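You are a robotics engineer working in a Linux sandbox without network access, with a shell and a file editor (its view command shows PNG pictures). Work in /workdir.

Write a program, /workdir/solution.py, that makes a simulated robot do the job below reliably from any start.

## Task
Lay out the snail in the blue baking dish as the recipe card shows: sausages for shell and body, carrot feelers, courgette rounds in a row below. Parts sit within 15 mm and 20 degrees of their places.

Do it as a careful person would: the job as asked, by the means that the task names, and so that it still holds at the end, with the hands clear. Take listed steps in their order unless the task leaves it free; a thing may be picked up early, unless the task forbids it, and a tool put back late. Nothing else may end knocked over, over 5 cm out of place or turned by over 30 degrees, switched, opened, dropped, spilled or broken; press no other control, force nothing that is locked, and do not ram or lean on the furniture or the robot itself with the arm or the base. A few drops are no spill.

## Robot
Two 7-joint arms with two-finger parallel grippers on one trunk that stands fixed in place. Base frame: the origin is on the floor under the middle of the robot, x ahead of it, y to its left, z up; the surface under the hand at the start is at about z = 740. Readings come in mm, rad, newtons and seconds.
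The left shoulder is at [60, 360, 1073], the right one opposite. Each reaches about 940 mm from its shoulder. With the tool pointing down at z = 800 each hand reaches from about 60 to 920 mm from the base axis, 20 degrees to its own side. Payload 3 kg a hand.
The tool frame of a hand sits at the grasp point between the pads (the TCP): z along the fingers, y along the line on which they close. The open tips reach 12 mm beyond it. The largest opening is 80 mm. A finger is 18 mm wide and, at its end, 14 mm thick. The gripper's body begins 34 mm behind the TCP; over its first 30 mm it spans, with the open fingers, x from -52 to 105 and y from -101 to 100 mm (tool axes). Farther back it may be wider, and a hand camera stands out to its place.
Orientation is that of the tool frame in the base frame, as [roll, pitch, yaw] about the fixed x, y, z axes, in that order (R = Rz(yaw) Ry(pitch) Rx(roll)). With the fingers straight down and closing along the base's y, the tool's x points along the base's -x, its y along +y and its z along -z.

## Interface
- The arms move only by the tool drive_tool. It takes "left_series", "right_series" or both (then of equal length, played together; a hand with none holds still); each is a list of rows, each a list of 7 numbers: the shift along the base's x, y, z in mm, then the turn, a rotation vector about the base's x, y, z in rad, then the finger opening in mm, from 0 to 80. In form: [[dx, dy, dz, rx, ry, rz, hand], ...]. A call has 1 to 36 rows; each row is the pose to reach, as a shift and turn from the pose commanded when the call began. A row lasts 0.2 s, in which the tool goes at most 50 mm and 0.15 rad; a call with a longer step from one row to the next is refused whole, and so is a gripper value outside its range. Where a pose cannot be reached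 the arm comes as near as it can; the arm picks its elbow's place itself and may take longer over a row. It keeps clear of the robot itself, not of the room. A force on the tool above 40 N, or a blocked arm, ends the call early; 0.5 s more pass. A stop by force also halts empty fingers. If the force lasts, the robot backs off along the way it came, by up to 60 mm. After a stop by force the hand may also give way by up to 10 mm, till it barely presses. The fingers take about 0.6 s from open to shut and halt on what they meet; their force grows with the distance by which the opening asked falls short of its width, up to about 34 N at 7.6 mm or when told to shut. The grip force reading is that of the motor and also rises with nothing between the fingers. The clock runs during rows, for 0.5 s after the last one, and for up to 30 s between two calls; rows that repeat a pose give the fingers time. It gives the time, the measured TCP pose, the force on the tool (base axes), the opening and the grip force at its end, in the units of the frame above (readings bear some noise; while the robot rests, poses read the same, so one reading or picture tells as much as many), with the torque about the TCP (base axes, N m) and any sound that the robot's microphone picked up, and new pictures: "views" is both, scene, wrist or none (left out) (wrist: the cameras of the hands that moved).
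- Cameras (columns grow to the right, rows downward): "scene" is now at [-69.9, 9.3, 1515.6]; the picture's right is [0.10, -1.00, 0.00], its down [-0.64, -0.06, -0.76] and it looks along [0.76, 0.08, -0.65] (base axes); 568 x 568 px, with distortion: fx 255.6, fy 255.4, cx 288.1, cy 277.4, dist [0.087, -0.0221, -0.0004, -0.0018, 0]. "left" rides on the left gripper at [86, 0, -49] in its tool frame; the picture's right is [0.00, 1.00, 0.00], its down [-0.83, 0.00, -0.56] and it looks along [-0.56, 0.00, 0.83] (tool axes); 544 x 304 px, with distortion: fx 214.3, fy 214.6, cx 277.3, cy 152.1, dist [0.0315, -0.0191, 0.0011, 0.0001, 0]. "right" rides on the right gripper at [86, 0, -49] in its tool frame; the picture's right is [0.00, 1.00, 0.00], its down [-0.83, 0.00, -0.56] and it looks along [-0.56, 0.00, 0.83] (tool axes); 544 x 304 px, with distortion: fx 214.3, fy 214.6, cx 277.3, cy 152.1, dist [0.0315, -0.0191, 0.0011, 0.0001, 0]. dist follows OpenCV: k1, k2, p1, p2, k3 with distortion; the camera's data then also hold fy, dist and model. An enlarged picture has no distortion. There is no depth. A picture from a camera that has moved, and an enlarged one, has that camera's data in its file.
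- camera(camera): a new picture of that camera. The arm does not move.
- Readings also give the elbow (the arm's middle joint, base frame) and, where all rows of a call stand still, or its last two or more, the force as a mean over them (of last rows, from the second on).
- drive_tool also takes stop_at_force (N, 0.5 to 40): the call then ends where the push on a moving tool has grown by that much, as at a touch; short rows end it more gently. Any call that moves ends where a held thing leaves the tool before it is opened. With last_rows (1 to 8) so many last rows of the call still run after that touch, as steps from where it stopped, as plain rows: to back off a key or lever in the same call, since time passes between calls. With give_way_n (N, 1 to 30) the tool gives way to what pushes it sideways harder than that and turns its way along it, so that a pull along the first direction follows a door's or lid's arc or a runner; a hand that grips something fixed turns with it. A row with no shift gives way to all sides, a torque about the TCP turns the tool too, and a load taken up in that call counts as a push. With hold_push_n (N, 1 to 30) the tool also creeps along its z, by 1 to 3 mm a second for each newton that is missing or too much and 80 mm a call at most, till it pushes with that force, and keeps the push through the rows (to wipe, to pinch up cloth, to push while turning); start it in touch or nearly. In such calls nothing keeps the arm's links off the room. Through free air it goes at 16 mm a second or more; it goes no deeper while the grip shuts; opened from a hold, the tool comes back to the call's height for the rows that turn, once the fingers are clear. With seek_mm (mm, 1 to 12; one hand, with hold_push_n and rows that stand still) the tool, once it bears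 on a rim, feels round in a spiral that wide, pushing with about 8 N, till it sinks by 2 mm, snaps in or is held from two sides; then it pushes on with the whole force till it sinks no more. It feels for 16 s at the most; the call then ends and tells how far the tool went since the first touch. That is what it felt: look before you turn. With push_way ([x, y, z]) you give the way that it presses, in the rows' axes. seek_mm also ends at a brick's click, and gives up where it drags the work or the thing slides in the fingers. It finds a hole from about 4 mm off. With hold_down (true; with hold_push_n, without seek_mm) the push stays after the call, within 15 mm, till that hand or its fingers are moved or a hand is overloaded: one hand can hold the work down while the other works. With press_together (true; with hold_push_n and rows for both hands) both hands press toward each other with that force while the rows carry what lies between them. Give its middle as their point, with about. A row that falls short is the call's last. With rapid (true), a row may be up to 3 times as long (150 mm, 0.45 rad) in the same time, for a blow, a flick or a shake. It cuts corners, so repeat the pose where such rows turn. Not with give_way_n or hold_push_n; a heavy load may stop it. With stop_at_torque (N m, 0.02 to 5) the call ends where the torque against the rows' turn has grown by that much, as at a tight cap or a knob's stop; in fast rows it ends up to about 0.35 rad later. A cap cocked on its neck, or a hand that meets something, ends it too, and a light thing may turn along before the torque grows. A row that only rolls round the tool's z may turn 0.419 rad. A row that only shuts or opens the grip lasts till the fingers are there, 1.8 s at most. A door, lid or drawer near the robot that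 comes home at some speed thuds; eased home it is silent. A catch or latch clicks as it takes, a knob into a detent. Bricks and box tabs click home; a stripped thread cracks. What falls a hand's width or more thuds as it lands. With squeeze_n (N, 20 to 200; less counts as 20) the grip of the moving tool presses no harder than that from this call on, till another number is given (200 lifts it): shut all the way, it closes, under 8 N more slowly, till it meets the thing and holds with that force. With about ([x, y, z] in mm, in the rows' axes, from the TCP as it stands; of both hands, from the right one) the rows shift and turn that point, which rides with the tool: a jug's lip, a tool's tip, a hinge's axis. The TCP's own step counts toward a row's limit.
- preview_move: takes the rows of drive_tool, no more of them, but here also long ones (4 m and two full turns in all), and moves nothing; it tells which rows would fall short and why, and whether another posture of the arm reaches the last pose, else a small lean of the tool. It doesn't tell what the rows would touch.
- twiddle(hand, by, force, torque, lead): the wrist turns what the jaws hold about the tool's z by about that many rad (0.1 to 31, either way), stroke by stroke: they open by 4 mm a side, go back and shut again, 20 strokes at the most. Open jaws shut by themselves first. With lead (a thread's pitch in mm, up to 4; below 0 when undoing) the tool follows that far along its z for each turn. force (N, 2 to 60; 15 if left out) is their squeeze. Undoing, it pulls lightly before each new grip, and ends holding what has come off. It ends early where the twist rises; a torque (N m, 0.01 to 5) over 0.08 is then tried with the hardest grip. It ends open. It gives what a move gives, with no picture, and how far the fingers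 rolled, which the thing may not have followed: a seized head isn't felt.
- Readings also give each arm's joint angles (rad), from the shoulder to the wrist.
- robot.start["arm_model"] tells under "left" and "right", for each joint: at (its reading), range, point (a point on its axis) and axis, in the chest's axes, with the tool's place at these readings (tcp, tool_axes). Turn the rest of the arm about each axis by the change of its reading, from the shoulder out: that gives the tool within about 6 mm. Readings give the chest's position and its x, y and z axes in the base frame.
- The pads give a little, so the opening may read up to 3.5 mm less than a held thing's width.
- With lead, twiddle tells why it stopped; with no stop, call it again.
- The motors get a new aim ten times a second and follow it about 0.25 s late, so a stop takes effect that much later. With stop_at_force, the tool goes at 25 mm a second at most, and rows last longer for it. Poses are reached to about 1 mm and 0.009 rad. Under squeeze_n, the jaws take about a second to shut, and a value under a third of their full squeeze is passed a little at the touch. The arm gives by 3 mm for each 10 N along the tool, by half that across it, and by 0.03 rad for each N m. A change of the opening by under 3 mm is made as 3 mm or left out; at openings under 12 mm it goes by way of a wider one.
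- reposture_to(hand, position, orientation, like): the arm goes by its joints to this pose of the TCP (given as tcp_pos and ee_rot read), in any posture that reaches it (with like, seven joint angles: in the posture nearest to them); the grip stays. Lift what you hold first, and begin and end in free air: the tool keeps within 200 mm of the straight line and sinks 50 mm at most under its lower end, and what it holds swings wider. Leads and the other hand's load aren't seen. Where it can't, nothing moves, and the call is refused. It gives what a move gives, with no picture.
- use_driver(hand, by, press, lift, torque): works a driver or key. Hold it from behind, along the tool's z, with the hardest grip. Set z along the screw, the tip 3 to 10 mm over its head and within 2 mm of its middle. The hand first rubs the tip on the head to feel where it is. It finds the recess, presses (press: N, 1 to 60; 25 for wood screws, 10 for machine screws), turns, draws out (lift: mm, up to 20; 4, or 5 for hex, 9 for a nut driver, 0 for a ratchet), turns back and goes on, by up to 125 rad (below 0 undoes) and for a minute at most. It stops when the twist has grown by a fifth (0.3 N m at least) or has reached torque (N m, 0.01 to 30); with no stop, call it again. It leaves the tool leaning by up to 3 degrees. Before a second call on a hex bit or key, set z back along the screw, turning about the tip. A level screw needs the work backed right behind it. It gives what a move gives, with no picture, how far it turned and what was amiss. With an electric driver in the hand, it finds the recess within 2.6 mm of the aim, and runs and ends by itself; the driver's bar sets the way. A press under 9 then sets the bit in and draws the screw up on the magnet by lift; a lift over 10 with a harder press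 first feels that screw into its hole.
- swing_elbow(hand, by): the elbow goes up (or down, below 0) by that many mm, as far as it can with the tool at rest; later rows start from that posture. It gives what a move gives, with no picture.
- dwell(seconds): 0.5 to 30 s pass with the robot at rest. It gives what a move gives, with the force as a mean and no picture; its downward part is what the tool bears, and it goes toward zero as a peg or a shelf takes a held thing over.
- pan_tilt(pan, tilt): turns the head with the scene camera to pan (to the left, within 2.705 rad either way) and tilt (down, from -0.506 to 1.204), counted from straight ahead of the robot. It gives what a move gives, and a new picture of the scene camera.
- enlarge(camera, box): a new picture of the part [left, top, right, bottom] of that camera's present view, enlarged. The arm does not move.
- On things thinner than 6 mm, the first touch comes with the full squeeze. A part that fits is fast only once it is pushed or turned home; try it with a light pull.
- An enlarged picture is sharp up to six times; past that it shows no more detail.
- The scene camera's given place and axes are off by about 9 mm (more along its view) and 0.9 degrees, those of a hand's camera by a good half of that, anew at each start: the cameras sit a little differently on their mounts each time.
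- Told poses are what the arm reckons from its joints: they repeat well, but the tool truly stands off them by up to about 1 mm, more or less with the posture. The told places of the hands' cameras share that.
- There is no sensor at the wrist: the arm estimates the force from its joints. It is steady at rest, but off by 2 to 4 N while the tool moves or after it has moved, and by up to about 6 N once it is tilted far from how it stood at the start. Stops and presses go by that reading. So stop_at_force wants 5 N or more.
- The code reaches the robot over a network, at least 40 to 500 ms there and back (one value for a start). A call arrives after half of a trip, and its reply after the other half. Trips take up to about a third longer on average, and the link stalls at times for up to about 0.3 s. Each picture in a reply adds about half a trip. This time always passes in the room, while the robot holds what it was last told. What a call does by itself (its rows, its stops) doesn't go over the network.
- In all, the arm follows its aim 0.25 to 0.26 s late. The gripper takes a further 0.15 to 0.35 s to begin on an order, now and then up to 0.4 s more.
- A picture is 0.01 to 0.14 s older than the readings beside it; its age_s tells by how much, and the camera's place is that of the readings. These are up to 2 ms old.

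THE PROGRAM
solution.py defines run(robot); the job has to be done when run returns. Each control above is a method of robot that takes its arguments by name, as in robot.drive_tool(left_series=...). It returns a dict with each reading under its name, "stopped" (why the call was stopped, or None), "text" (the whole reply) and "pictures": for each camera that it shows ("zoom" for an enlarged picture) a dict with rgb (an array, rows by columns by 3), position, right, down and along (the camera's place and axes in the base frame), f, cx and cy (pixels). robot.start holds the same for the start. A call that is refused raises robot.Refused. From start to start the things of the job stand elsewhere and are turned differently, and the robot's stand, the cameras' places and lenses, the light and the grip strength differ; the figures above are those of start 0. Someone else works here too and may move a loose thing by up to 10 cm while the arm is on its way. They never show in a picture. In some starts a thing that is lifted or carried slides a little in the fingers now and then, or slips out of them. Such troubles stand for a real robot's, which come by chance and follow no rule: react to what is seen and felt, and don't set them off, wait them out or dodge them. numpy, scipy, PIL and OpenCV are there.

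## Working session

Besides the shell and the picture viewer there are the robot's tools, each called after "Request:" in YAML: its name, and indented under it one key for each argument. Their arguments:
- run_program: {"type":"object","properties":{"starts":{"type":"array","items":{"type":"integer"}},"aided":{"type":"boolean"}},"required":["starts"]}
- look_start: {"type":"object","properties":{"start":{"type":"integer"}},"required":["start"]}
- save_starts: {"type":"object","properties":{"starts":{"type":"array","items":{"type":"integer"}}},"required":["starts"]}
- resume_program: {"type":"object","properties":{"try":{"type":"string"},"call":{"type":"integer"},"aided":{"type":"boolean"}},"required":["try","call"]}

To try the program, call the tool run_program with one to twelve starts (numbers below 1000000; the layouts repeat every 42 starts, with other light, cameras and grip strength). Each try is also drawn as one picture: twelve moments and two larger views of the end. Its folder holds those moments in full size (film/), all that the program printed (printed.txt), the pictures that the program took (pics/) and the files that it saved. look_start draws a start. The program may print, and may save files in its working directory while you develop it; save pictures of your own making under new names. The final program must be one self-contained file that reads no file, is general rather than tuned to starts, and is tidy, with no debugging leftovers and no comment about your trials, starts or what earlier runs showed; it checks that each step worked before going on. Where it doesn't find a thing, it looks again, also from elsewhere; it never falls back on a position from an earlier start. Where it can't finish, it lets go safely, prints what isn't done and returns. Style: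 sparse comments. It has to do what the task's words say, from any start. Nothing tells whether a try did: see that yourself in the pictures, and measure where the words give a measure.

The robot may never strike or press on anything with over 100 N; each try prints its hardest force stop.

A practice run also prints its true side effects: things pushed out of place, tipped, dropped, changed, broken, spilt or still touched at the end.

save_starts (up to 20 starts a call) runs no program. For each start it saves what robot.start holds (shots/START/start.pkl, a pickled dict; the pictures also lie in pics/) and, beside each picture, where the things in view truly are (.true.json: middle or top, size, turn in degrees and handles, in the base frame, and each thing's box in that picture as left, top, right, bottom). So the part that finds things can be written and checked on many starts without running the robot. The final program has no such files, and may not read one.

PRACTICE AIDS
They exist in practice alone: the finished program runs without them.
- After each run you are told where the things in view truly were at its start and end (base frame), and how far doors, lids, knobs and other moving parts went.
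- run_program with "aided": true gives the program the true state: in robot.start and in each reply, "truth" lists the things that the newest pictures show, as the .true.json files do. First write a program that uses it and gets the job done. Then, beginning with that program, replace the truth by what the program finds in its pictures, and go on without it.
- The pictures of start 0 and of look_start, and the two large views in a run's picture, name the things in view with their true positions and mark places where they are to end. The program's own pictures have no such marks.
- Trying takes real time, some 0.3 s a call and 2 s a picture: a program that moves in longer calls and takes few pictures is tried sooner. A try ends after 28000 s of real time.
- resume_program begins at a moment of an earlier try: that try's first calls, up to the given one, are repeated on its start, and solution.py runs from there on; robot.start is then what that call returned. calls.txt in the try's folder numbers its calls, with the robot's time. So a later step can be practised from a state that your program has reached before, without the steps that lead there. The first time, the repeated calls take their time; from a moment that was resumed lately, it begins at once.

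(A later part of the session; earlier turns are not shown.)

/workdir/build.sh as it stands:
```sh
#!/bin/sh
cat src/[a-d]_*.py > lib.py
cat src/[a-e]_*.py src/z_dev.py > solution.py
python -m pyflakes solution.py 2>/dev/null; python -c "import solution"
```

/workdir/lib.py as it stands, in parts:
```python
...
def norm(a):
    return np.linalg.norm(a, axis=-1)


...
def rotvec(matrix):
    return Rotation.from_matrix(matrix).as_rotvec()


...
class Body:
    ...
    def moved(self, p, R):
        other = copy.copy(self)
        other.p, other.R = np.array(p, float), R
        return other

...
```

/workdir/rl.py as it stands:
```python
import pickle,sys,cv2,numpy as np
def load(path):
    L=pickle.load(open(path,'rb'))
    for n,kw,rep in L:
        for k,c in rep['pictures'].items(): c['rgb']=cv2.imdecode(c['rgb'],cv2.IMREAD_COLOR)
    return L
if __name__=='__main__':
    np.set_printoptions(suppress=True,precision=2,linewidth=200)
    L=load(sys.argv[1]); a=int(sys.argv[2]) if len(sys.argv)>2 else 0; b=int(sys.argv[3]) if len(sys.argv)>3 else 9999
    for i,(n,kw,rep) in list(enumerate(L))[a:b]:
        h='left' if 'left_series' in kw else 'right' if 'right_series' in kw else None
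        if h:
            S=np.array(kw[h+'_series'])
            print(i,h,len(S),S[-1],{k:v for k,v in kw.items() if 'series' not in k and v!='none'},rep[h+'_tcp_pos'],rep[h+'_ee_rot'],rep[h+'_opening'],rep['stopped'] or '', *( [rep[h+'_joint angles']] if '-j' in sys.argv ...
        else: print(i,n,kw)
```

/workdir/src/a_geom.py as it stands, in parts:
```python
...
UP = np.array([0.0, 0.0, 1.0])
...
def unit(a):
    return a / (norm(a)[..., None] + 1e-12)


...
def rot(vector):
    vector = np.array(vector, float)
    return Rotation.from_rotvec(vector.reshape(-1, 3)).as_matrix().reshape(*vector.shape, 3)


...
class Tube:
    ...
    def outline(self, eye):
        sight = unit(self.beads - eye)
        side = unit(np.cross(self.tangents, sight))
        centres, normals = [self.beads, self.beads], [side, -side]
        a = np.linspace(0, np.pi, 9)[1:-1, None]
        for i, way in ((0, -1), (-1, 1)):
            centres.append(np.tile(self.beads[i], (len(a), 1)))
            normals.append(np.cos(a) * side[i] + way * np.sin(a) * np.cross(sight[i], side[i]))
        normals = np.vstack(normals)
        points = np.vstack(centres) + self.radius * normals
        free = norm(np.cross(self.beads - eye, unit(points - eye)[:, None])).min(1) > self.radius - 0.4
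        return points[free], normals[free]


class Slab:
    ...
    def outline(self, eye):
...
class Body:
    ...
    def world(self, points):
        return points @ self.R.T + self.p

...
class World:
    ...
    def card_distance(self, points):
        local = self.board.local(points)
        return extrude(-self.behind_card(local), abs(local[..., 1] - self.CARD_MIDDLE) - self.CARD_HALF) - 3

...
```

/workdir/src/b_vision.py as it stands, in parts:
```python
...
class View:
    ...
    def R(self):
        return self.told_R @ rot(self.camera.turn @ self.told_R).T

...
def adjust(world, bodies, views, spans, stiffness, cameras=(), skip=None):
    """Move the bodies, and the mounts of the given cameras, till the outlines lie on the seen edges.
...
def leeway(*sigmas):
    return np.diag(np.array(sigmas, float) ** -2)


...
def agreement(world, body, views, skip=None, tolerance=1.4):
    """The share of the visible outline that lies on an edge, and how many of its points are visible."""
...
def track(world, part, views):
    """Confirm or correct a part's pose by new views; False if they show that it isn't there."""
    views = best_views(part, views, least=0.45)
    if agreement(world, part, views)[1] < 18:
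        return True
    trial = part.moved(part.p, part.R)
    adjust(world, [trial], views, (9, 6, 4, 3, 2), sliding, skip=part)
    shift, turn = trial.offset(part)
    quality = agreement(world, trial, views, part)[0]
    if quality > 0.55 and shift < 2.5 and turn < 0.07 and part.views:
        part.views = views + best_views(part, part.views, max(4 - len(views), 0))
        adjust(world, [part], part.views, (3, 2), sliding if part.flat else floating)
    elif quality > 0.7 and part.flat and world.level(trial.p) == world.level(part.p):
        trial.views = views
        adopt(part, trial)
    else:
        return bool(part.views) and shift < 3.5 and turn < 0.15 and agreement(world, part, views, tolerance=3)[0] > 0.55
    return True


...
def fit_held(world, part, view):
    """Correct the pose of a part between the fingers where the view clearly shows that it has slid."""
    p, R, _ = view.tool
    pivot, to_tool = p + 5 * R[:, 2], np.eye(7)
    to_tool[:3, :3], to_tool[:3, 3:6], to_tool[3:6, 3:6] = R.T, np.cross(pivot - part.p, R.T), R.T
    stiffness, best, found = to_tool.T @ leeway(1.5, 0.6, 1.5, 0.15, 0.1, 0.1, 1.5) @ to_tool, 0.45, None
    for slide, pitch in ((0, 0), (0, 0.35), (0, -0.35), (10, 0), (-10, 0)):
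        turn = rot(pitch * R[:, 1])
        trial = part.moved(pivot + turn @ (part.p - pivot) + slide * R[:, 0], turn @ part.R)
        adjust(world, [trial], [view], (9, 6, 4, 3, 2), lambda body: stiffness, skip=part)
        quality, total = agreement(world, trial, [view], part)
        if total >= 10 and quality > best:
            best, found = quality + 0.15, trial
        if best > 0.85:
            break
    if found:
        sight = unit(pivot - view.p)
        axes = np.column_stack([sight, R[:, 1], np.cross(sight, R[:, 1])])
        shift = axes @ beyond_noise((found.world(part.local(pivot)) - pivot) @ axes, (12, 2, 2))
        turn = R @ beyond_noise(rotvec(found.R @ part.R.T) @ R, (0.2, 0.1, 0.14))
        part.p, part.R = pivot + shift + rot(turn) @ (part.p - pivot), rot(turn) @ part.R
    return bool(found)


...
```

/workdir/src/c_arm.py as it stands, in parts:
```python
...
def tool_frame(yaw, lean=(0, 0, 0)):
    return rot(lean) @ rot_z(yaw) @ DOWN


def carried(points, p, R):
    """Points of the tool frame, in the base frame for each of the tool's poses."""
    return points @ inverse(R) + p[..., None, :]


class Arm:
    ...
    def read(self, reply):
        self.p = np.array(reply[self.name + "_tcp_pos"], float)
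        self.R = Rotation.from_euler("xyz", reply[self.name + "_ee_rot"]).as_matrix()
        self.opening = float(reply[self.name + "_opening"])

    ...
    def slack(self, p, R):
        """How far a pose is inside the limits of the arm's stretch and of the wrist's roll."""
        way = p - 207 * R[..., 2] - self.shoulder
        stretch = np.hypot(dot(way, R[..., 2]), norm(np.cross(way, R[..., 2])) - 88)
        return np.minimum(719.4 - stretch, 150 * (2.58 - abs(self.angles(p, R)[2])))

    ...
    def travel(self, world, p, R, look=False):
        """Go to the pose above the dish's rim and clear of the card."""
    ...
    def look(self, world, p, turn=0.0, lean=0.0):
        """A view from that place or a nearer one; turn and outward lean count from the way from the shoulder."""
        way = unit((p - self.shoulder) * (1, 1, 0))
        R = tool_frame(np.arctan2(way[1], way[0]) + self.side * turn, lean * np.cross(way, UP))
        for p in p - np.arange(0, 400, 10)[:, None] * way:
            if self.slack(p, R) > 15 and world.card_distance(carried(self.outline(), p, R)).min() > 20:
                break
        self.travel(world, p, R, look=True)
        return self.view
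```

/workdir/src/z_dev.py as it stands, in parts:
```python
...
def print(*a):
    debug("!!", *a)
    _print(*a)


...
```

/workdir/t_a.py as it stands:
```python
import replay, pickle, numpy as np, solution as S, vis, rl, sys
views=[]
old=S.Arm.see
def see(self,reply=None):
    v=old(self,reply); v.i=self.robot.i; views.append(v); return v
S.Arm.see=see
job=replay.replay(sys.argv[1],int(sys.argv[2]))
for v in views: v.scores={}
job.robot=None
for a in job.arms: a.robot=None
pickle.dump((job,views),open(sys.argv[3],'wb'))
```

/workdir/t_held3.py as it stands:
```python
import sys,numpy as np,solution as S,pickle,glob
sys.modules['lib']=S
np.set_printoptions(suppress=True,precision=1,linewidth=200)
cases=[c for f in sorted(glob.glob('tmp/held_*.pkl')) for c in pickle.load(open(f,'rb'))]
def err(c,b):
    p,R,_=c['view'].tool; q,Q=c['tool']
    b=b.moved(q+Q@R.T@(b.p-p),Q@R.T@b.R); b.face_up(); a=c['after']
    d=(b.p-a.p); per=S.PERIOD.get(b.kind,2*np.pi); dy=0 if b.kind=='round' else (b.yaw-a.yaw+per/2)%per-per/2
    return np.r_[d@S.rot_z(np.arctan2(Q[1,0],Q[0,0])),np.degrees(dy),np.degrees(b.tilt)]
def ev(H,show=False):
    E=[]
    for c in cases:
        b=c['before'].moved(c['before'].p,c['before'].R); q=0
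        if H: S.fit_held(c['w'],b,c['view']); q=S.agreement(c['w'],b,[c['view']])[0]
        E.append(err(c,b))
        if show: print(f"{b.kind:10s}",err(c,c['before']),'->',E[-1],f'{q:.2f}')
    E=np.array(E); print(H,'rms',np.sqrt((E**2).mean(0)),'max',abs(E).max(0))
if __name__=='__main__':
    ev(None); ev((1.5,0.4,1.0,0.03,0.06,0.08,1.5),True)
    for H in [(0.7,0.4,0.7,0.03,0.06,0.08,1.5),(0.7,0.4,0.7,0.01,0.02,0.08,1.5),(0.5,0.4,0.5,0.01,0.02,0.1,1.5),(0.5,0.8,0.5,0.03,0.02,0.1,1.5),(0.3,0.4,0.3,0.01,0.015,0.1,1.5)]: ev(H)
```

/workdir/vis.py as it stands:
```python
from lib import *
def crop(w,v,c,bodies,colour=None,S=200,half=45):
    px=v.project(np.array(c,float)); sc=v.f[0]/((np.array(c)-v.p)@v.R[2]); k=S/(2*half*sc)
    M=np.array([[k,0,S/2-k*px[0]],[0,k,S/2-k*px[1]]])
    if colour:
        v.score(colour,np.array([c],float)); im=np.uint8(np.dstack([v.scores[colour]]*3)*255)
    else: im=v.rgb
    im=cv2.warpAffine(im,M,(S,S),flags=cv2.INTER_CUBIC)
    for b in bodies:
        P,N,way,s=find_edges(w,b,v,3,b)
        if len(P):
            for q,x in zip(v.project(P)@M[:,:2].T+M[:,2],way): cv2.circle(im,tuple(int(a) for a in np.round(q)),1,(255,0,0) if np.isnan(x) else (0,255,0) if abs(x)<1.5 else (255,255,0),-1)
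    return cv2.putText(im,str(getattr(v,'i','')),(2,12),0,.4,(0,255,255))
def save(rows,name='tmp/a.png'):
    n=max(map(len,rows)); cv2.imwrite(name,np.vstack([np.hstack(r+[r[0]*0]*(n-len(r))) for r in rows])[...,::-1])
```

View /workdir/tmp/b.png

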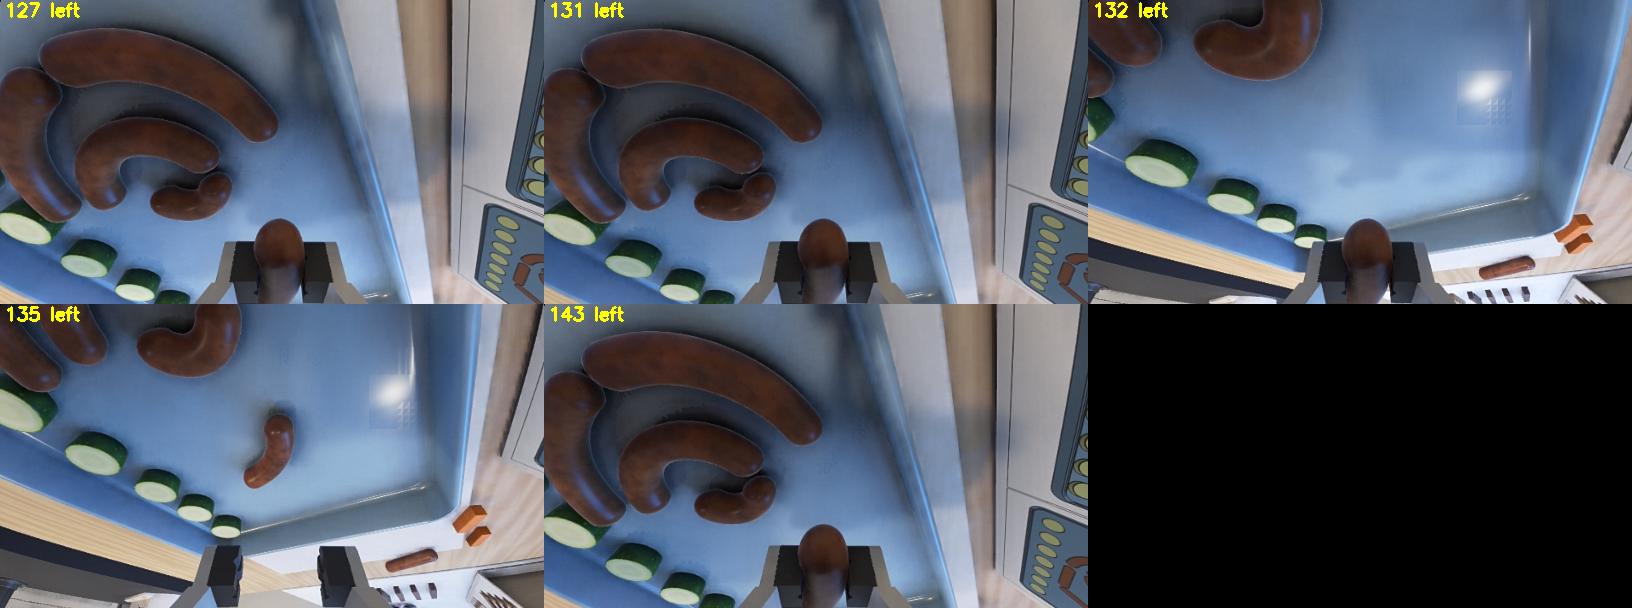

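```bash
cd /workdir; cat t_held.py t_held5.py; ls tmp/held*; grep -h "held" runs/01[56]*/debug.txt | grep -v "17.[78]$" | cut -c1-100 | head -60
```

```text
import sys,numpy as np,cv2,replay,solution as S,pickle,copy,os
sys.modules['lib']=S
cases=[]; cur={}
orig=S.fit_held; lg=S.Job.let_go; cp=S.Job.check_parts
def hook(world,part,view):
    before=part.moved(part.p,part.R); r=orig(world,part,view)
    w=copy.copy(world); w.parts=[p.moved(p.p,p.R) for p in world.parts if p is not part]
    for p in w.parts: p.views=[]
    before.views=[]
    cur.clear(); cur.update(w=w,before=before,view=view,part=part); return r
def hook2(self,arm,gap):
    cur['tool']=(arm.p,arm.R); return lg(self,arm,gap)
def hook3(self,view):
    r=cp(self,view)
    if 'tool' in cur:
        p=cur.pop('part'); cur['after']=p.moved(p.p,p.R); cur['after'].views=[]; cur['view'].scores={}
        if p.known: cases.append(dict(cur))
        cur.clear()
    return r
S.fit_held=hook; S.Job.let_go=hook2; S.Job.check_parts=hook3
job=replay.replay(sys.argv[1])
pickle.dump(cases,open('tmp/held_%s.pkl'%sys.argv[1].split('/')[1],'wb')); print(len(cases))
from t_held3 import *
import vis
ims=[]
for c in cases[19:]:
    b0=c['before']; b=b0.moved(b0.p,b0.R); S.fit_held(c['w'],b,c['view']); p,R,op=c['view'].tool
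    e0,e1=err(c,b0),err(c,b); d=(b.p-b0.p)@R; r=np.degrees(S.rotvec(b.R@b0.R.T)@R)
    if S.norm(d)>1 or S.norm(r)>2 or S.norm(e0[:2])>2.5 or abs(e0[3])>3:
        print(len(ims),b.kind,op,'fit',d,r,'err0',e0,'err1',e1); ims.append(vis.crop(c['w'],c['view'],b0.p,[b0],S=330,half=55))
vis.save([ims[i:i+5] for i in range(0,len(ims),5)])
tmp/held.pkl
tmp/held_014_start0.pkl
tmp/held_015_start1.pkl
tmp/held_015_start2.pkl
tmp/held_015_start3.pkl
[80]    held True 0.55 [-0.  -0.3 -0. ] [ 4.4 -0.1 -0. ] 33.1
[98]    held True 0.79 [-6.7 -0.   5.2] [ 0.  -0.6  0. ] 46.7
[99]    held True 0.65 [-0.3 -0.  -0.2] [-0.  -2.2  0. ] 47.9
[102]    held True 0.79 [-0.9  0.7  2.5] [ 0.  -0.1  2.5] 18.2
[109]    held True 0.66 [0.2 0.  1. ] [-0.3  1.6 -0. ] 21.7
[116]    held True 0.70 [-0.   0.   0.3] [-2.4  0.   0. ] 17.5
[124]    held True 0.33 [-0.  -0.1 -1.8] [ 0.8 -5.   0.4] 17.1
[83]    held True 0.55 [-1.1  0.1  0.8] [ 0.   0.1 -0. ] 33.0
[112]    held True 0.47 [ 0.1 -0.  -0.6] [ 2.3 -0.   0. ] 17.0
[88]    held True 0.62 [-0.  -0.3 -0. ] [ 4.3 -0.4  0. ] 33.0
[59]    held True 0.90 [2.4 0.  3.9] [-0.  -0.3  0. ] 32.3
[74]    held True 0.69 [-1.2 -0.   0.8] [ 0. -0. -0.] 33.0
[68] !! Trouble: the right hand didn't get there: stopped in row 12 (right hand): the held thing lef
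[77]    held True 0.56 [ 2.2 -0.  -0.5] [ 0.  29.2  0. ] 33.2
[95] !! Trouble: the right hand didn't get there: stopped in row 2 (right hand): the held thing left
[104]    held True 0.61 [0.2 0.  0.2] [ 0.   2.3 -0. ] 47.0
[119]    held True 0.49 [-0.1 -0.  -0.5] [ 0.9 -2.1  0.1] 17.4
[88]    held True 0.46 [-1.1  0.   0.8] [ 0.1  0.  -0. ] 33.1
[121]    held True 0.64 [0.  0.1 0.3] [-2.4 -0.  -0. ] 18.0
```

```bash
cd /workdir; ls runs/016_start4 runs | head -60 | tr '\n' ' '; cat t_held3.py
```

```text
runs: 002_start1 003_start0 003_start1 004_start0 005_start0 006_start0 007_start0 007_start1 007_start13 007_start17 007_start6 007_start7 008_start0 009_start0 010_start12 010_start7 011_start1 011_start12 011_start13 011_start7 012_start0 012_start2 012_start3 012_start4 012_start5 012_start6 012_start8 012_start9 013_start10 013_start11 013_start14 013_start15 013_start16 013_start17 013_start18 013_start19 014_start0 015_start1 015_start2 015_start3 016_start12 016_start13 016_start4 016_start5 016_start6 016_start7  runs/016_start4: calls.txt debug.txt film film.png log.pkl pics printed.txt solution.py import sys,numpy as np,solution as S,pickle,glob
sys.modules['lib']=S
np.set_printoptions(suppress=True,precision=1,linewidth=200)
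cases=[c for f in sorted(glob.glob('tmp/held_*.pkl')) for c in pickle.load(open(f,'rb'))]
def err(c,b):
    p,R,_=c['view'].tool; q,Q=c['tool']
    b=b.moved(q+Q@R.T@(b.p-p),Q@R.T@b.R); b.face_up(); a=c['after']
    d=(b.p-a.p); per=S.PERIOD.get(b.kind,2*np.pi); dy=0 if b.kind=='round' else (b.yaw-a.yaw+per/2)%per-per/2
    return np.r_[d@S.rot_z(np.arctan2(Q[1,0],Q[0,0])),np.degrees(dy),np.degrees(b.tilt)]
def ev(H,show=False):
    E=[]
    for c in cases:
        b=c['before'].moved(c['before'].p,c['before'].R); q=0
        if H: S.fit_held(c['w'],b,c['view']); q=S.agreement(c['w'],b,[c['view']])[0]
        E.append(err(c,b))
        if show: print(f"{b.kind:10s}",err(c,c['before']),'->',E[-1],f'{q:.2f}')
    E=np.array(E); print(H,'rms',np.sqrt((E**2).mean(0)),'max',abs(E).max(0))
if __name__=='__main__':
    ev(None); ev((1.5,0.4,1.0,0.03,0.06,0.08,1.5),True)
    for H in [(0.7,0.4,0.7,0.03,0.06,0.08,1.5),(0.7,0.4,0.7,0.01,0.02,0.08,1.5),(0.5,0.4,0.5,0.01,0.02,0.1,1.5),(0.5,0.8,0.5,0.03,0.02,0.1,1.5),(0.3,0.4,0.3,0.01,0.015,0.1,1.5)]: ev(H)
```

```bash
cd /workdir; sed -i '1i import sys,os; sys.path.insert(0,os.path.dirname(sys.argv[1]))' t_held.py t_a.py
sed -i 's/^job=replay.replay(sys.argv\[1\])/job=replay.replay(sys.argv[1],int(sys.argv[2]) if len(sys.argv)>2 else None)/' t_held.py
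(export OMP_NUM_THREADS=1; (python t_held.py runs/016_start4/log.pkl; python t_held.py runs/016_start5/log.pkl 93;  python t_held.py runs/016_start12/log.pkl) & (python t_held.py runs/016_start6/log.pkl; python t_held.py runs/016_start13/log.pkl); wait) 2>&1 | tail
```

```text
Trouble: the right hand didn't get there: stopped in row 12 (right hand): the held thing left the tool; the commanded pose is now the measured one.
Trouble: the right hand didn't get there: stopped in row 2 (right hand): the held thing left the tool; the commanded pose is now the measured one.
18
20
33
log ended
9
20
```

```bash
cd /workdir; cat > t_held5.py <<'E'
from t_held3 import *
import vis
ims=[]; seen=set()
for c in cases:
    b0=c['before']; b=b0.moved(b0.p,b0.R); ok=S.fit_held(c['w'],b,c['view']); p,R,op=c['view'].tool
    e0,e1=err(c,b0),err(c,b); d=(b.p-b0.p)@R; r=np.degrees(S.rotvec(b.R@b0.R.T)@R)
    q,n=S.agreement(c['w'],b0,[c['view']])
    key=(b.kind,*np.round(p/10))
    if (S.norm(d)>2 or S.norm(r)>4 or S.norm(e0[:2])>3 or abs(e0[3])>4 or q<0.3) and key not in seen:
        seen.add(key)
        print(len(ims),b.kind,op,ok,f'q0 {q:.2f} n {n} q1 {S.agreement(c["w"],b,[c["view"]])[0]:.2f} fit',d,r,'err0',e0[:4],'err1',e1[:4]); ims.append(S.cv2.putText(vis.crop(c['w'],c['view'],b0.p,[b0],S=220,half=55),str(len(ims)),(2,14),0,.5,(255,255,0)))
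vis.save([ims[i:i+6] for i in range(0,len(ims),6)])
E
python t_held5.py
```

```text
0 long 17.5 True q0 0.19 n 26 q1 0.20 fit [0.  0.  0.1] [-0.3  0.   0. ] err0 [-0.   1.4  3.1 -0.2] err1 [-0.   1.3  3.1 -0.3]
1 short 17.2 True q0 0.53 n 21 q1 0.49 fit [ 0.1 -0.  -0.1] [-0.  -1.5  0. ] err0 [ 5.2  0.8  7.7 -0.1] err1 [ 5.3  0.8  7.8 -0.1]
2 short 17.2 True q0 0.67 n 20 q1 0.66 fit [ 0. -0. -0.] [ 0.   0.1 -0. ] err0 [-3.7  1.2  6.  -0.9] err1 [-3.7  1.2  6.  -0.9]
3 round 33.1 True q0 0.45 n 14 q1 0.56 fit [-0.  -0.3 -0. ] [ 4.4 -0.  -0. ] err0 [-0.   1.1  1.1  0. ] err1 [-0.   1.4  1.1  0. ]
4 tight 46.7 True q0 0.53 n 34 q1 0.57 fit [-1.3  0.   1. ] [ 0.  -0.3  0. ] err0 [ 3.9 -1.1  2.8 -4.3] err1 [ 2.4 -1.1  2.  -4.3]
5 long 18.2 True q0 0.55 n 22 q1 0.55 fit [-0. -0.  0.] [ 0. -0. -0.] err0 [-0.9 -3.4  5.4  2. ] err1 [-0.9 -3.4  5.4  2. ]
6 round 34.5 True q0 0.90 n 24 q1 0.90 fit [-0.  0. -0.] [-0.1 -0.2 -0. ] err0 [2.8 1.8 4.2 0. ] err1 [2.8 1.8 4.2 0. ]
7 round 33.1 True q0 0.22 n 14 q1 0.27 fit [-0.1  0.  -0.2] [-0.  -0.5 -0. ] err0 [3.8 0.6 4.2 0. ] err1 [3.6 0.6 4.3 0. ]
8 long 17.1 True q0 0.51 n 25 q1 0.51 fit [-0.  0.  0.] [-0. -0.  0.] err0 [-1.   4.8  4.5 -0.9] err1 [-1.   4.8  4.5 -0.9]
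9 tight 21.8 True q0 0.65 n 19 q1 0.66 fit [-0. -0.  0.] [ 0.  -0.1  0.5] err0 [-0.6 -0.1 -0.7  4.7] err1 [-0.6 -0.1 -0.7  4.3]
10 short 17.9 True q0 0.28 n 23 q1 0.50 fit [-1.4  0.2  1.7] [-13.5  -0.    0. ] err0 [1.  1.1 0.2 1. ] err1 [-0.3  0.9 -1.5  1. ]
11 tight 21.4 True q0 0.53 n 20 q1 0.52 fit [0. 0. 0.] [-0.   0.   0.3] err0 [2.5 0.2 0.6 6.4] err1 [2.5 0.2 0.6 6.1]
12 round 33.0 True q0 0.54 n 15 q1 0.62 fit [-0.  -0.3 -0. ] [ 4.3 -0.4  0. ] err0 [-0.4 -0.7  1.1  0. ] err1 [-0.4 -0.4  1.1  0. ]
13 tight 21.5 True q0 0.73 n 9 q1 0.76 fit [0.1 0.  0.2] [-0.3  0.2  0. ] err0 [1.3 0.1 0.1 4.4] err1 [ 1.5  0.1 -0.1  4.4]
14 short 17.8 True q0 0.60 n 11 q1 0.60 fit [ 0. -0.  0.] [0. 0. 0.] err0 [ 4.   0.6  3.4 -0.7] err1 [ 4.   0.6  3.4 -0.7]
15 short 17.8 True q0 0.39 n 13 q1 0.39 fit [-1.1  0.1  1.5] [-0.5  0.2  0. ] err0 [ 4.  -0.4  1.1  0.9] err1 [ 2.4 -0.5  0.1  1.1]
16 round 32.3 True q0 0.17 n 20 q1 0.90 fit [2.4 0.  3.9] [-0.  -0.3  0. ] err0 [-0.3 -0.2  4.7  0. ] err1 [ 1.6 -0.2  0.6  0. ]
17 round 33.2 True q0 0.07 n 19 q1 0.56 fit [ 2.2 -0.  -0.5] [ 0.  29.2  0. ] err0 [0.9 0.4 1.7 0. ] err1 [3.1 0.4 1.5 0. ]
18 tight 47.0 True q0 0.67 n 34 q1 0.67 fit [0. 0. 0.] [-0.  0. -0.] err0 [-0.9  0.6  1.1  7.5] err1 [-0.9  0.6  1.1  7.5]
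```

View /workdir/tmp/a.png

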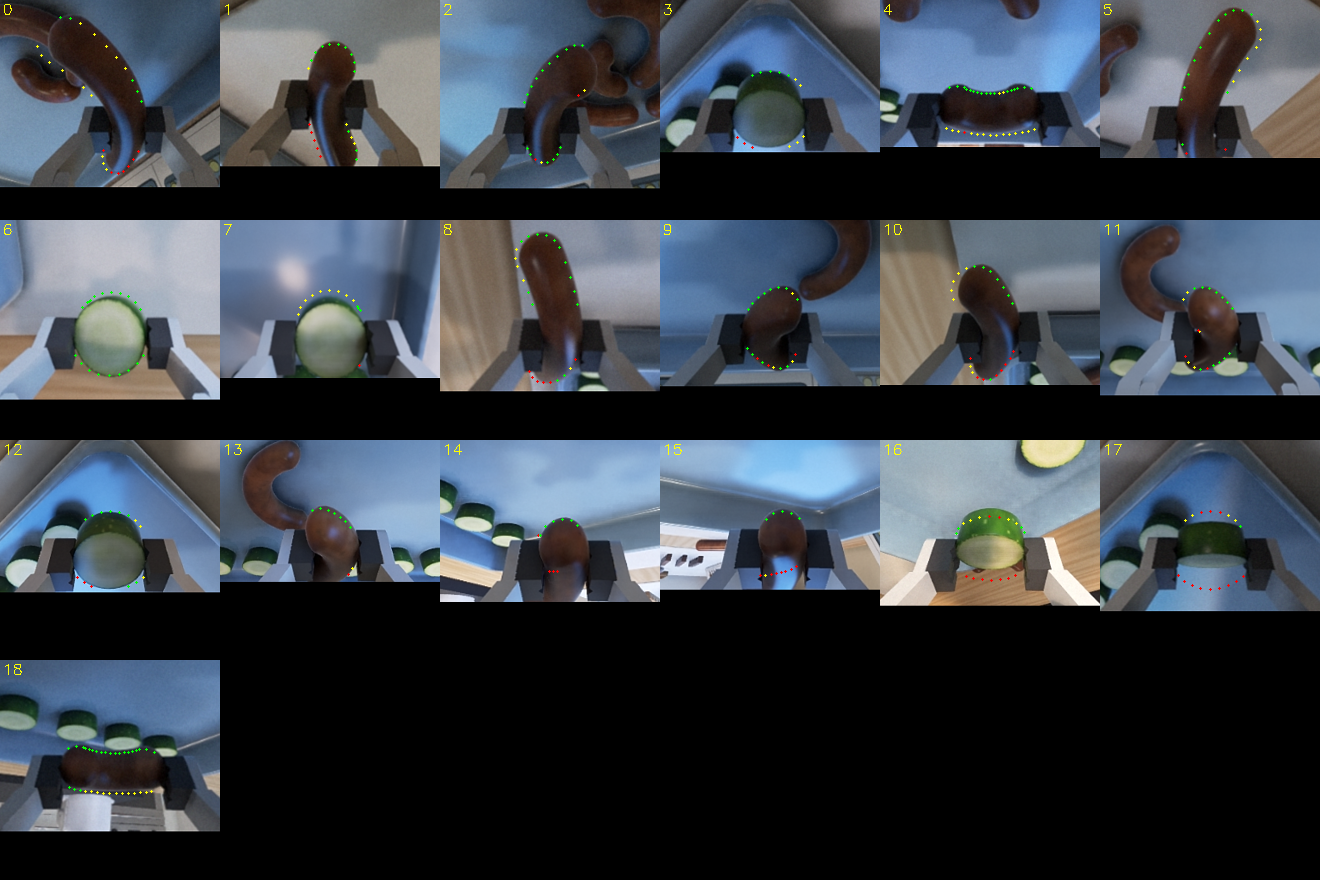

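```bash
cd /workdir; python - <<'E'
p='src/b_vision.py'; s=open(p).read()
old=s[s.index("    stiffness, best, found = to_tool.T"):s.index("    if found:\n        sight")]
new='''    stiffness, best, found = to_tool.T @ leeway(1.5, 0.6, 1.5, 0.15, 0.1, 0.1, 1.5) @ to_tool, 0.45, None
    quality, total = agreement(world, part, [view])
    starts = [(0, 0)] + [(0, 0.35), (0, -0.35), (10, 0), (-10, 0)] * bool(quality < 0.35 and total >= 15)
    for slide, pitch in starts:
        turn = rot(pitch * R[:, 1])
        trial = part.moved(pivot + turn @ (part.p - pivot) + slide * R[:, 0], turn @ part.R)
        adjust(world, [trial], [view], (9, 6, 4, 3, 2), lambda body: stiffness, skip=part)
        quality, total = agreement(world, trial, [view], part)
        if total >= 10 and quality > best:
            best, found = quality + 0.15, trial
        best = max(best, 0.55)
'''
s=s.replace(old,new)
s=s.replace('''        return bool(part.views) and shift < 3.5 and turn < 0.15 and agreement(world, part, views, tolerance=3)[0] > 0.55
''','''        rough = agreement(world, part, views, tolerance=3)[0]
        return shift < 3.5 and turn < 0.15 and rough > (0.55 if part.views else 0.75)
''')
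open(p,'w').write(s)
p='src/a_geom.py'; s=open(p).read()
s=s.replace('''        free = norm(np.cross(self.beads - eye, unit(points - eye)[:, None])).min(1) > self.radius - 0.4
''','''        free = norm(np.cross(self.beads - eye, unit(points - eye)[:, None])).min(1) > self.radius - 0.4
        free[1::2] &= norm(points[1::2] - (0, self.hub, 0)) > 15
''')
open(p,'w').write(s)
p='src/c_arm.py'; s=open(p).read()
old=s[s.index("        R = tool_frame(np.arctan2(way[1], way[0]) + self.side * turn"):s.index("        self.travel(world, p, R, look=True)\n        return self.view")]
new='''        R = tool_frame(np.arctan2(way[1], way[0]) + self.side * np.clip(turn, -3.2, 1.3), lean * np.cross(way, UP))
        for p in p - np.arange(0, norm((p - self.shoulder)[:2]) - 340, 10)[:, None] * way:
            if self.slack(p, R) > 15 and world.card_distance(carried(self.outline(), p, R)).min() > 20:
                break
'''
s=s.replace(old,new)
open(p,'w').write(s)
E
./build.sh; python t_held5.py | cut -c1-110 | tail -9; tail -22 runs/016_start7/debug.txt | cut -c1-200
```

```text
10 short 17.9 True q0 0.28 n 23 q1 0.50 fit [-1.4  0.2  1.7] [-13.5  -0.    0. ] err0 [1.  1.1 0.2 1. ] err1 [
11 tight 21.4 True q0 0.53 n 20 q1 0.52 fit [0. 0. 0.] [-0.   0.   0.3] err0 [2.5 0.2 0.6 6.4] err1 [2.5 0.2 0
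12 round 33.0 True q0 0.54 n 15 q1 0.62 fit [-0.  -0.3 -0. ] [ 4.3 -0.4  0. ] err0 [-0.4 -0.7  1.1  0. ] err1 
13 tight 21.5 True q0 0.73 n 9 q1 0.76 fit [0.1 0.  0.2] [-0.3  0.2  0. ] err0 [1.3 0.1 0.1 4.4] err1 [ 1.5  0
14 short 17.8 True q0 0.60 n 11 q1 0.60 fit [ 0. -0.  0.] [0. 0. 0.] err0 [ 4.   0.6  3.4 -0.7] err1 [ 4.   0.
15 short 17.8 False q0 0.39 n 13 q1 0.39 fit [0. 0. 0.] [-0.  0.  0.] err0 [ 4.  -0.4  1.1  0.9] err1 [ 4.  -0
16 round 32.3 True q0 0.17 n 20 q1 0.90 fit [2.4 0.  3.9] [-0.  -0.3  0. ] err0 [-0.3 -0.2  4.7  0. ] err1 [ 1
17 round 33.2 True q0 0.07 n 19 q1 0.56 fit [ 2.2 -0.  -0.5] [ 0.  29.2  0. ] err0 [0.9 0.4 1.7 0. ] err1 [3.1
18 tight 47.0 True q0 0.67 n 34 q1 0.67 fit [0. 0. 0.] [-0.  0. -0.] err0 [-0.9  0.6  1.1  7.5] err1 [-0.9  0.
[146]    aim cost 1.6 shift [ 4. -4. -0.]
[149]   left takes short [729.9 558.9 761. ] tilt 0 cost 2.0 direct True lean 0
[153]    aim cost 1.7 shift [-4. -4. -0.]
[156]   left takes straight [ 576.  -204.3  761. ] tilt 0 cost 0.1 direct True lean 0
[163]   right takes straight [ 861.9 -250.8  761. ] tilt 0 cost 1.0 direct True lean 14
[171]   right takes carrot [849.  -72.2 758.5] tilt 0 cost 8.9 direct False lean 14
[174]    relay costs [1.  1.  1.1 1.  1.1 1.1]
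[178] ('carrot', 86.0, 71.6, 108) try 2
[178]   left takes carrot [638.2 -92.5 758.5] tilt 0 cost 0.5 direct True lean 0
[180]    dish in doubt
[192]    track horseshoe [736.7 231.2 767. ] known True 2.9 0.03
[192]   nudge carrot [897.5 -92.  755. ] now 6.0 then 3.4
[201] ('carrot', 137.3, 61.5, 50) try 2
[201]   right takes carrot [901.8 -92.9 752.6] tilt 25 cost 11.0 direct False lean 24
[204]    relay costs [3.1 3.1 2.7 2.7 2.8 2.7]
[208] ('carrot', 137.3, 61.5, 50) try 3
[208]   left takes carrot [639.2 -93.5 758.5] tilt 0 cost 0.6 direct True lean 7
[210]    dish in doubt
[218]    dish in doubt
[253] END ro:2/0 ro:1/0 ro:3/0 ro:1/0 ro:2/0 ro:3/0 ro:0/0 ho:1/0 ti:1/0 lo:4/0 sh:6/1 sh:7/1 st:1/0 st:3/0 ca:1/1 ca:0/0 DISH 718.7960205986127 168.3470162031507 0.004019717763353192
[253] !! Not done: the long -85 mm right of and -28 mm above the dish's middle.
[253] real 1598 s, cpu 455 s
```

View /workdir/runs/016_start7/film.png

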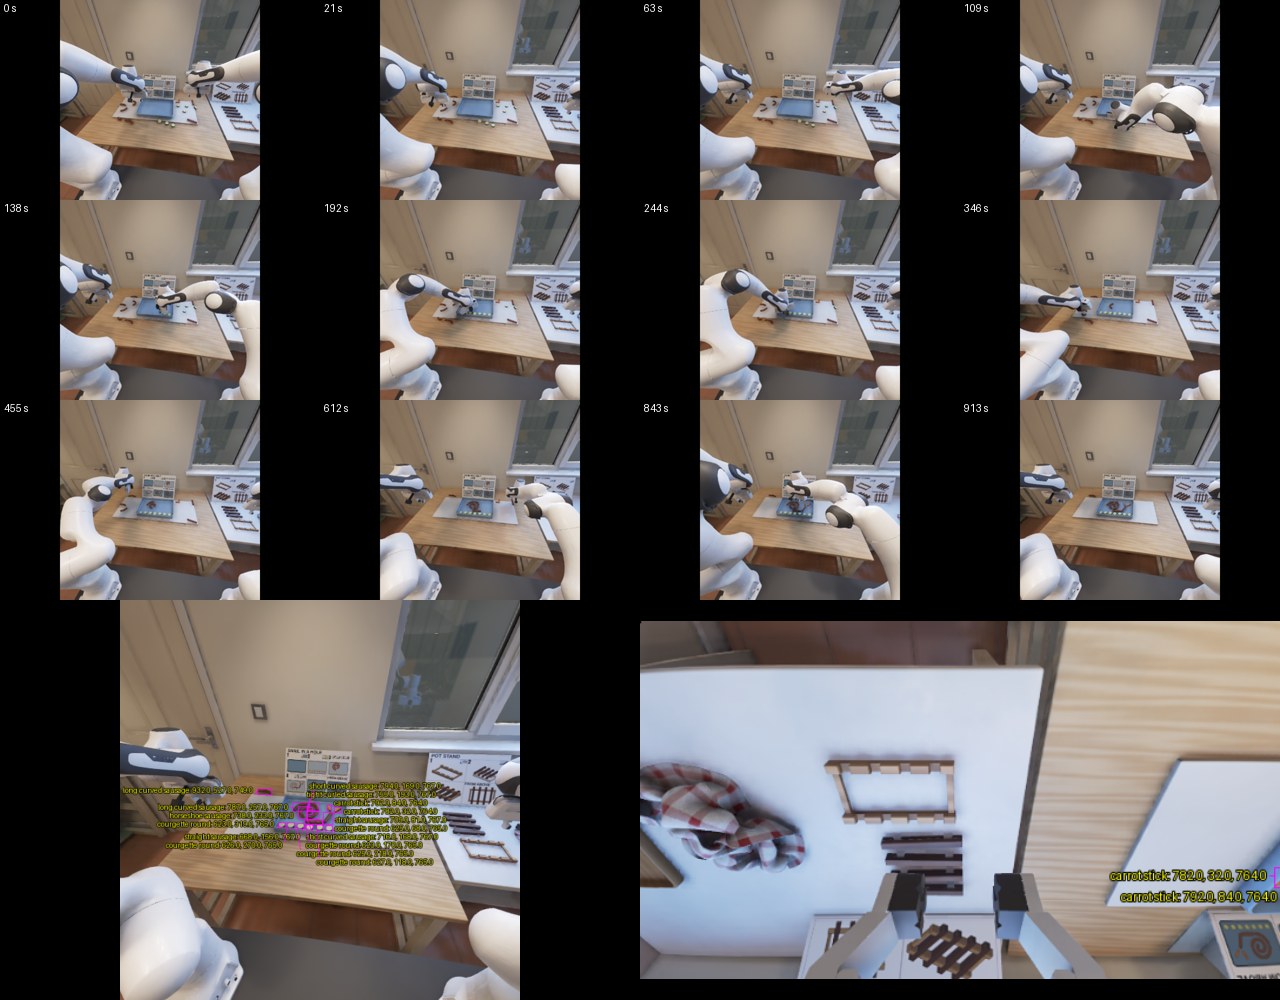

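```bash
cd /workdir; grep -n -i "nudge\|long" runs/016_start7/debug.txt | head -12 | cut -c1-160; python rl.py runs/016_start7/log.pkl 116 143 | cut -c1-200
```

```text
23:[117]   left takes long [514.5 402.9 749. ] tilt 0 cost 2.2 direct True lean 6
25:[124]   nudge long [906.9 491.9 746.7] now 1000.0 then 7.1
26:[133] ('long', -85.2, -27.5, 135) try 2
27:[133]   nudge long [923.9 523.9 749. ] now 1000.0 then 8.0
28:[142] ('long', -85.2, -27.5, 135) try 3
29:[142] !! Trouble: the long can't be gripped.
30:[142] ('long', -85.2, -27.5, 135) try 4.5
31:[142] !! Trouble: the long can't be gripped.
32:[142] ('long', -85.2, -27.5, 135) try 6.0
33:[142] !! Trouble: the long can't be gripped.
34:[142] ('long', -85.2, -27.5, 135) try 7.5
35:[142] !! Trouble: the long can't be gripped.
116 left 12 [-0.03  0.07 50.    0.   -0.   -1.2  55.4 ] {'views': 'wrist'} [754.4, 191.7, 929.5] [-3.14, 0.005, 2.606] 55.8 
117 left 12 [  0.     0.01 -49.85   0.     0.    -1.2   55.4 ] {'views': 'wrist'} [754.5, 191.5, 880.3] [-3.142, -0.003, 1.4] 55.8 
118 left 12 [-245.17  199.93  -73.54   -0.04   -0.1    -0.39   33.25] {'views': 'wrist'} [509.3, 392.2, 806.2] [3.035, 0.0, 1.016] 34.9 
119 left 4 [  4.48  -2.34 -49.62   0.     0.    -0.    33.25] {'stop_at_force': 8} [513.7, 389.5, 757.3] [3.035, -0.002, 1.016] 34.9 
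120 left 1 [ 0.02 -0.02 -0.14 -0.    0.   -0.    0.  ] {'squeeze_n': 20} [513.7, 389.5, 757.4] [3.035, -0.002, 1.016] 18.0 
121 left 15 [ 285.35 -140.59   67.83   -0.      0.      1.15    0.  ] {'views': 'wrist'} [798.9, 248.7, 824.9] [3.038, -0.002, 2.162] 18.0 
122 left 4 [  0.23   0.17 -51.01  -0.02   0.03   0.     0.  ] {'stop_at_force': 6} [799.7, 249.1, 775.8] [3.075, -0.002, 2.163] 18.0 
123 left 1 [-0.13 -0.04 -0.59 -0.    0.    0.   23.25] {'squeeze_n': 20} [799.5, 249.2, 773.7] [3.075, -0.002, 2.163] 23.0 
124 left 4 [-1.72 -1.18 71.98 -0.    0.    0.   23.25] {'views': 'wrist'} [797.2, 247.8, 845.5] [3.082, 0.005, 2.162] 23.0 
125 left 27 [ 68.39 254.65 -37.92   0.75  -0.18  -2.06   0.  ] {'views': 'wrist'} [865.7, 503.1, 807.6] [-3.03, -0.613, -0.037] 0.4 
126 left 4 [ 29.63   4.55 -40.6   -0.     0.     0.     0.  ] {'stop_at_force': 8} [895.6, 507.4, 767.1] [-3.03, -0.613, -0.037] 0.4 
127 left 3 [19.94 34.6   0.01 -0.    0.    0.    0.  ] {'stop_at_force': 12} [915.5, 541.9, 767.5] [-3.03, -0.614, -0.037] 0.4 
128 left 2 [-2.02 -3.47 -0.11 -0.    0.    0.    0.  ] {} [913.0, 538.9, 766.3] [-3.03, -0.614, -0.037] 0.4 
129 left 4 [-18.24  -3.    66.29  -0.     0.     0.     0.  ] {'views': 'wrist'} [895.1, 535.8, 833.5] [-3.03, -0.607, -0.033] 0.4 
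130 left 25 [-32.8  -16.64  25.92  -1.03   0.01   2.12   0.  ] {} [862.3, 518.9, 859.1] [2.918, 0.164, 2.335] 0.4 
131 left 21 [-26.24 -13.23  20.84  -0.28   0.15   1.86   0.  ] {'views': 'wrist'} [835.9, 505.7, 879.1] [3.138, 0.002, -2.056] 0.4 
132 left 12 [ 0.04  0.01 50.27 -0.    0.   -1.2   0.  ] {'views': 'wrist'} [836.3, 505.3, 929.7] [-3.136, 0.002, 3.026] 0.4 
133 left 12 [ -0.08   0.13 -49.91   0.    -0.    -1.2    0.  ] {'views': 'wrist'} [836.1, 505.5, 880.1] [3.14, -0.004, 1.827] 0.4 
134 left 25 [ 30.84  50.65 -77.59   0.63  -0.32  -1.76   0.  ] {'views': 'wrist'} [866.7, 556.3, 801.9] [-3.006, -0.606, -0.04] 0.4 
135 left 4 [ 28.79   5.77 -40.53  -0.    -0.    -0.     0.  ] {'stop_at_force': 8} [895.4, 561.9, 762.0] [-3.006, -0.606, -0.04] 0.4 
136 left 2 [18.07  0.06 -0.08 -0.   -0.   -0.    0.  ] {'stop_at_force': 12} [913.5, 562.3, 763.4] [-3.009, -0.609, -0.04] 0.7 
137 left 2 [-3.96 -0.06 -0.5  -0.    0.   -0.    0.  ] {} [910.1, 562.0, 761.2] [-3.009, -0.608, -0.04] 0.4 
138 left 4 [-18.41  -3.44  66.21  -0.     0.    -0.     0.  ] {'views': 'wrist'} [891.5, 558.8, 827.5] [-3.009, -0.606, -0.04] 0.4 
139 left 25 [-34.31 -30.16  29.09  -1.03  -0.02   2.12   0.  ] {} [857.0, 528.4, 856.1] [2.909, 0.147, 2.332] 0.4 
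140 left 21 [-27.38 -24.05  23.41  -0.29   0.14   1.86   0.  ] {'views': 'wrist'} [829.9, 504.6, 879.9] [-3.142, 0.007, -2.06] 0.4 
141 left 12 [-0.07 -0.05 50.03 -0.    0.   -1.2   0.  ] {'views': 'wrist'} [829.2, 504.7, 930.6] [3.139, 0.002, 3.025] 0.4 
142 left 12 [  0.14  -0.08 -50.18  -0.     0.    -1.2    0.  ] {'views': 'wrist'} [829.7, 504.8, 879.6] [3.14, 0.0, 1.827] 0.4 
```

```bash
cd /workdir; cat t_nudge.py t_plan.py util.py | head -90; ls tmp/w*.pkl | wc -l
```

```text
from t_plan import *
for s,pos in [(7,(905,492)),(12,(857,269)),(13,(487,328)),(13,(862,-166)),(18,(533,319)),(1,(701,-320)),(7,(850,-72)),(7,(897,-92)),(17,(903,-311))][:int(sys.argv[1])]:
    w=pickle.load(open(f'tmp/w{s}.pkl','rb')); A=arms(s)
    for p in w.parts: p.shape=SHAPES[p.kind]
    part=min(w.parts,key=lambda p:norm(p.p[:2]-pos)); arm=min(A,key=lambda a:norm(a.shoulder-part.p))
    for it in range(4):
        G=grasps(w,part); c=(G.cost+arm_cost(arm,G.p,G.R)).min(initial=999); t0=time.time()
        if it and c<6: break
        N=nudges(w,arm,part); n=N[0]
        print(s,part.kind,part.p,f'now {c:.1f}',f'{time.time()-t0:.0f}s',f'-> {n.cost:.1f}',n.contact-part.p,n.way[:2],n.stroke,'lean',f'{np.degrees(np.arccos(-n.R[2,2])):.0f}','->',(n.result.p-part.p)[:2],f'{np.degrees(wrap(n.result.yaw-part.yaw)):.0f}')
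        part.p,part.R=n.result.p,n.result.R
import sys,pickle,time
from lib import *
np.set_printoptions(suppress=True,linewidth=200,precision=1)
class FR: pass
def arms(s):
    r=FR(); r.start=pickle.load(open(f'shots/{s}/start.pkl','rb')); return [Arm(r,'left',1),Arm(r,'right',-1)]
if __name__=='__main__':
  for s in map(int,sys.argv[1:]):
    w=pickle.load(open(f'tmp/w{s}.pkl','rb')); A=arms(s); done=[]; out=[]; t0=time.time(); hard=[]
    for p in w.parts: p.shape=SHAPES[p.kind]
    for slot in [x for st in RECIPE for x in st]:
        goal=w.goal(slot); res=[]
        for part in sorted([p for p in w.parts if p.kind==slot[0] and p not in done],key=lambda p:p.tilt)[:1]:
            G=grasps(w,part)
            for arm in A:
                g=G[:]; g.cost=g.cost+arm_cost(arm,g.p,g.R); g=g.best()
                if not len(g.cost): continue
                res.append((g.cost[0]+4,'R',g.cost[0],None))
                L=layings(w,arm,part,goal,g,disc(4,2),300)
                if len(L.cost): res.append((L.cost[0],arm.name[0],g.cost[0],L[0]))
        if not res: out.append(f'{slot[0][:2]}:XXX'); hard.append(f'NONE {part.kind} {part.p} yaw {np.degrees(part.yaw):.0f} tilt {np.degrees(part.tilt):.0f} rel {w.board.local(part.p)}'); d=0
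        else:
            c,k,pc,L=min(res,key=lambda r:r[0]); out.append(f'{slot[0][:2]}:{k}{c:.1f}')
            if pc>3: hard.append(f'{pc:.1f} {part.kind} {part.p} yaw {np.degrees(part.yaw):.0f} tilt {np.degrees(part.tilt):.0f} rel {w.board.local(part.p)}')
            d=0 if L is None else (L.to_p+L.to_R@L.held_p-goal.p)*(1,1,0)
        part.p,part.R=goal.p+d,goal.R; done.append(part)
    print(s,' '.join(out),f'{time.time()-t0:.0f}s')
    for h in hard: print('     ',h)
import json, numpy as np, cv2, pickle
def load(path):
    path=path.replace('.png','')
    c=json.load(open(path+'.json'))
    c['rgb']=cv2.imread(path+'.png')[...,::-1].copy()
    return c
def KD(c):
    K=np.array([[c['f'],0,c['cx']],[0,c.get('fy',c['f']),c['cy']],[0,0,1.]])
    return K,np.array(c.get('dist',[0]*5),float)
def Rm(c): return np.array([c['right'],c['down'],c['along']],float)
def proj(c,P):
    K,D=KD(c); q=(np.asarray(P,float).reshape(-1,3)-c['position'])@Rm(c).T
    return cv2.projectPoints(q,np.zeros(3),np.zeros(3),K,D)[0].reshape(-1,2)
def rays(c,uv):
    K,D=KD(c); n=cv2.undistortPoints(np.asarray(uv,float).reshape(-1,1,2),K,D).reshape(-1,2)
    d=np.c_[n,np.ones(len(n))]@Rm(c); return d/np.linalg.norm(d,axis=1,keepdims=True)
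def onz(c,uv,z):
    d=rays(c,uv); p=np.array(c['position']); return p+d*((z-p[2])/d[:,2:])
def truth(s):
    seen={}
    for c in ['scene','left','right']:
        for t in json.load(open(f'/workdir/shots/{s}/pics/000_{c}.true.json'))['things']:
            seen[(t['name'],tuple(t['centre']))]=t
    return list(seen.values())
20
```

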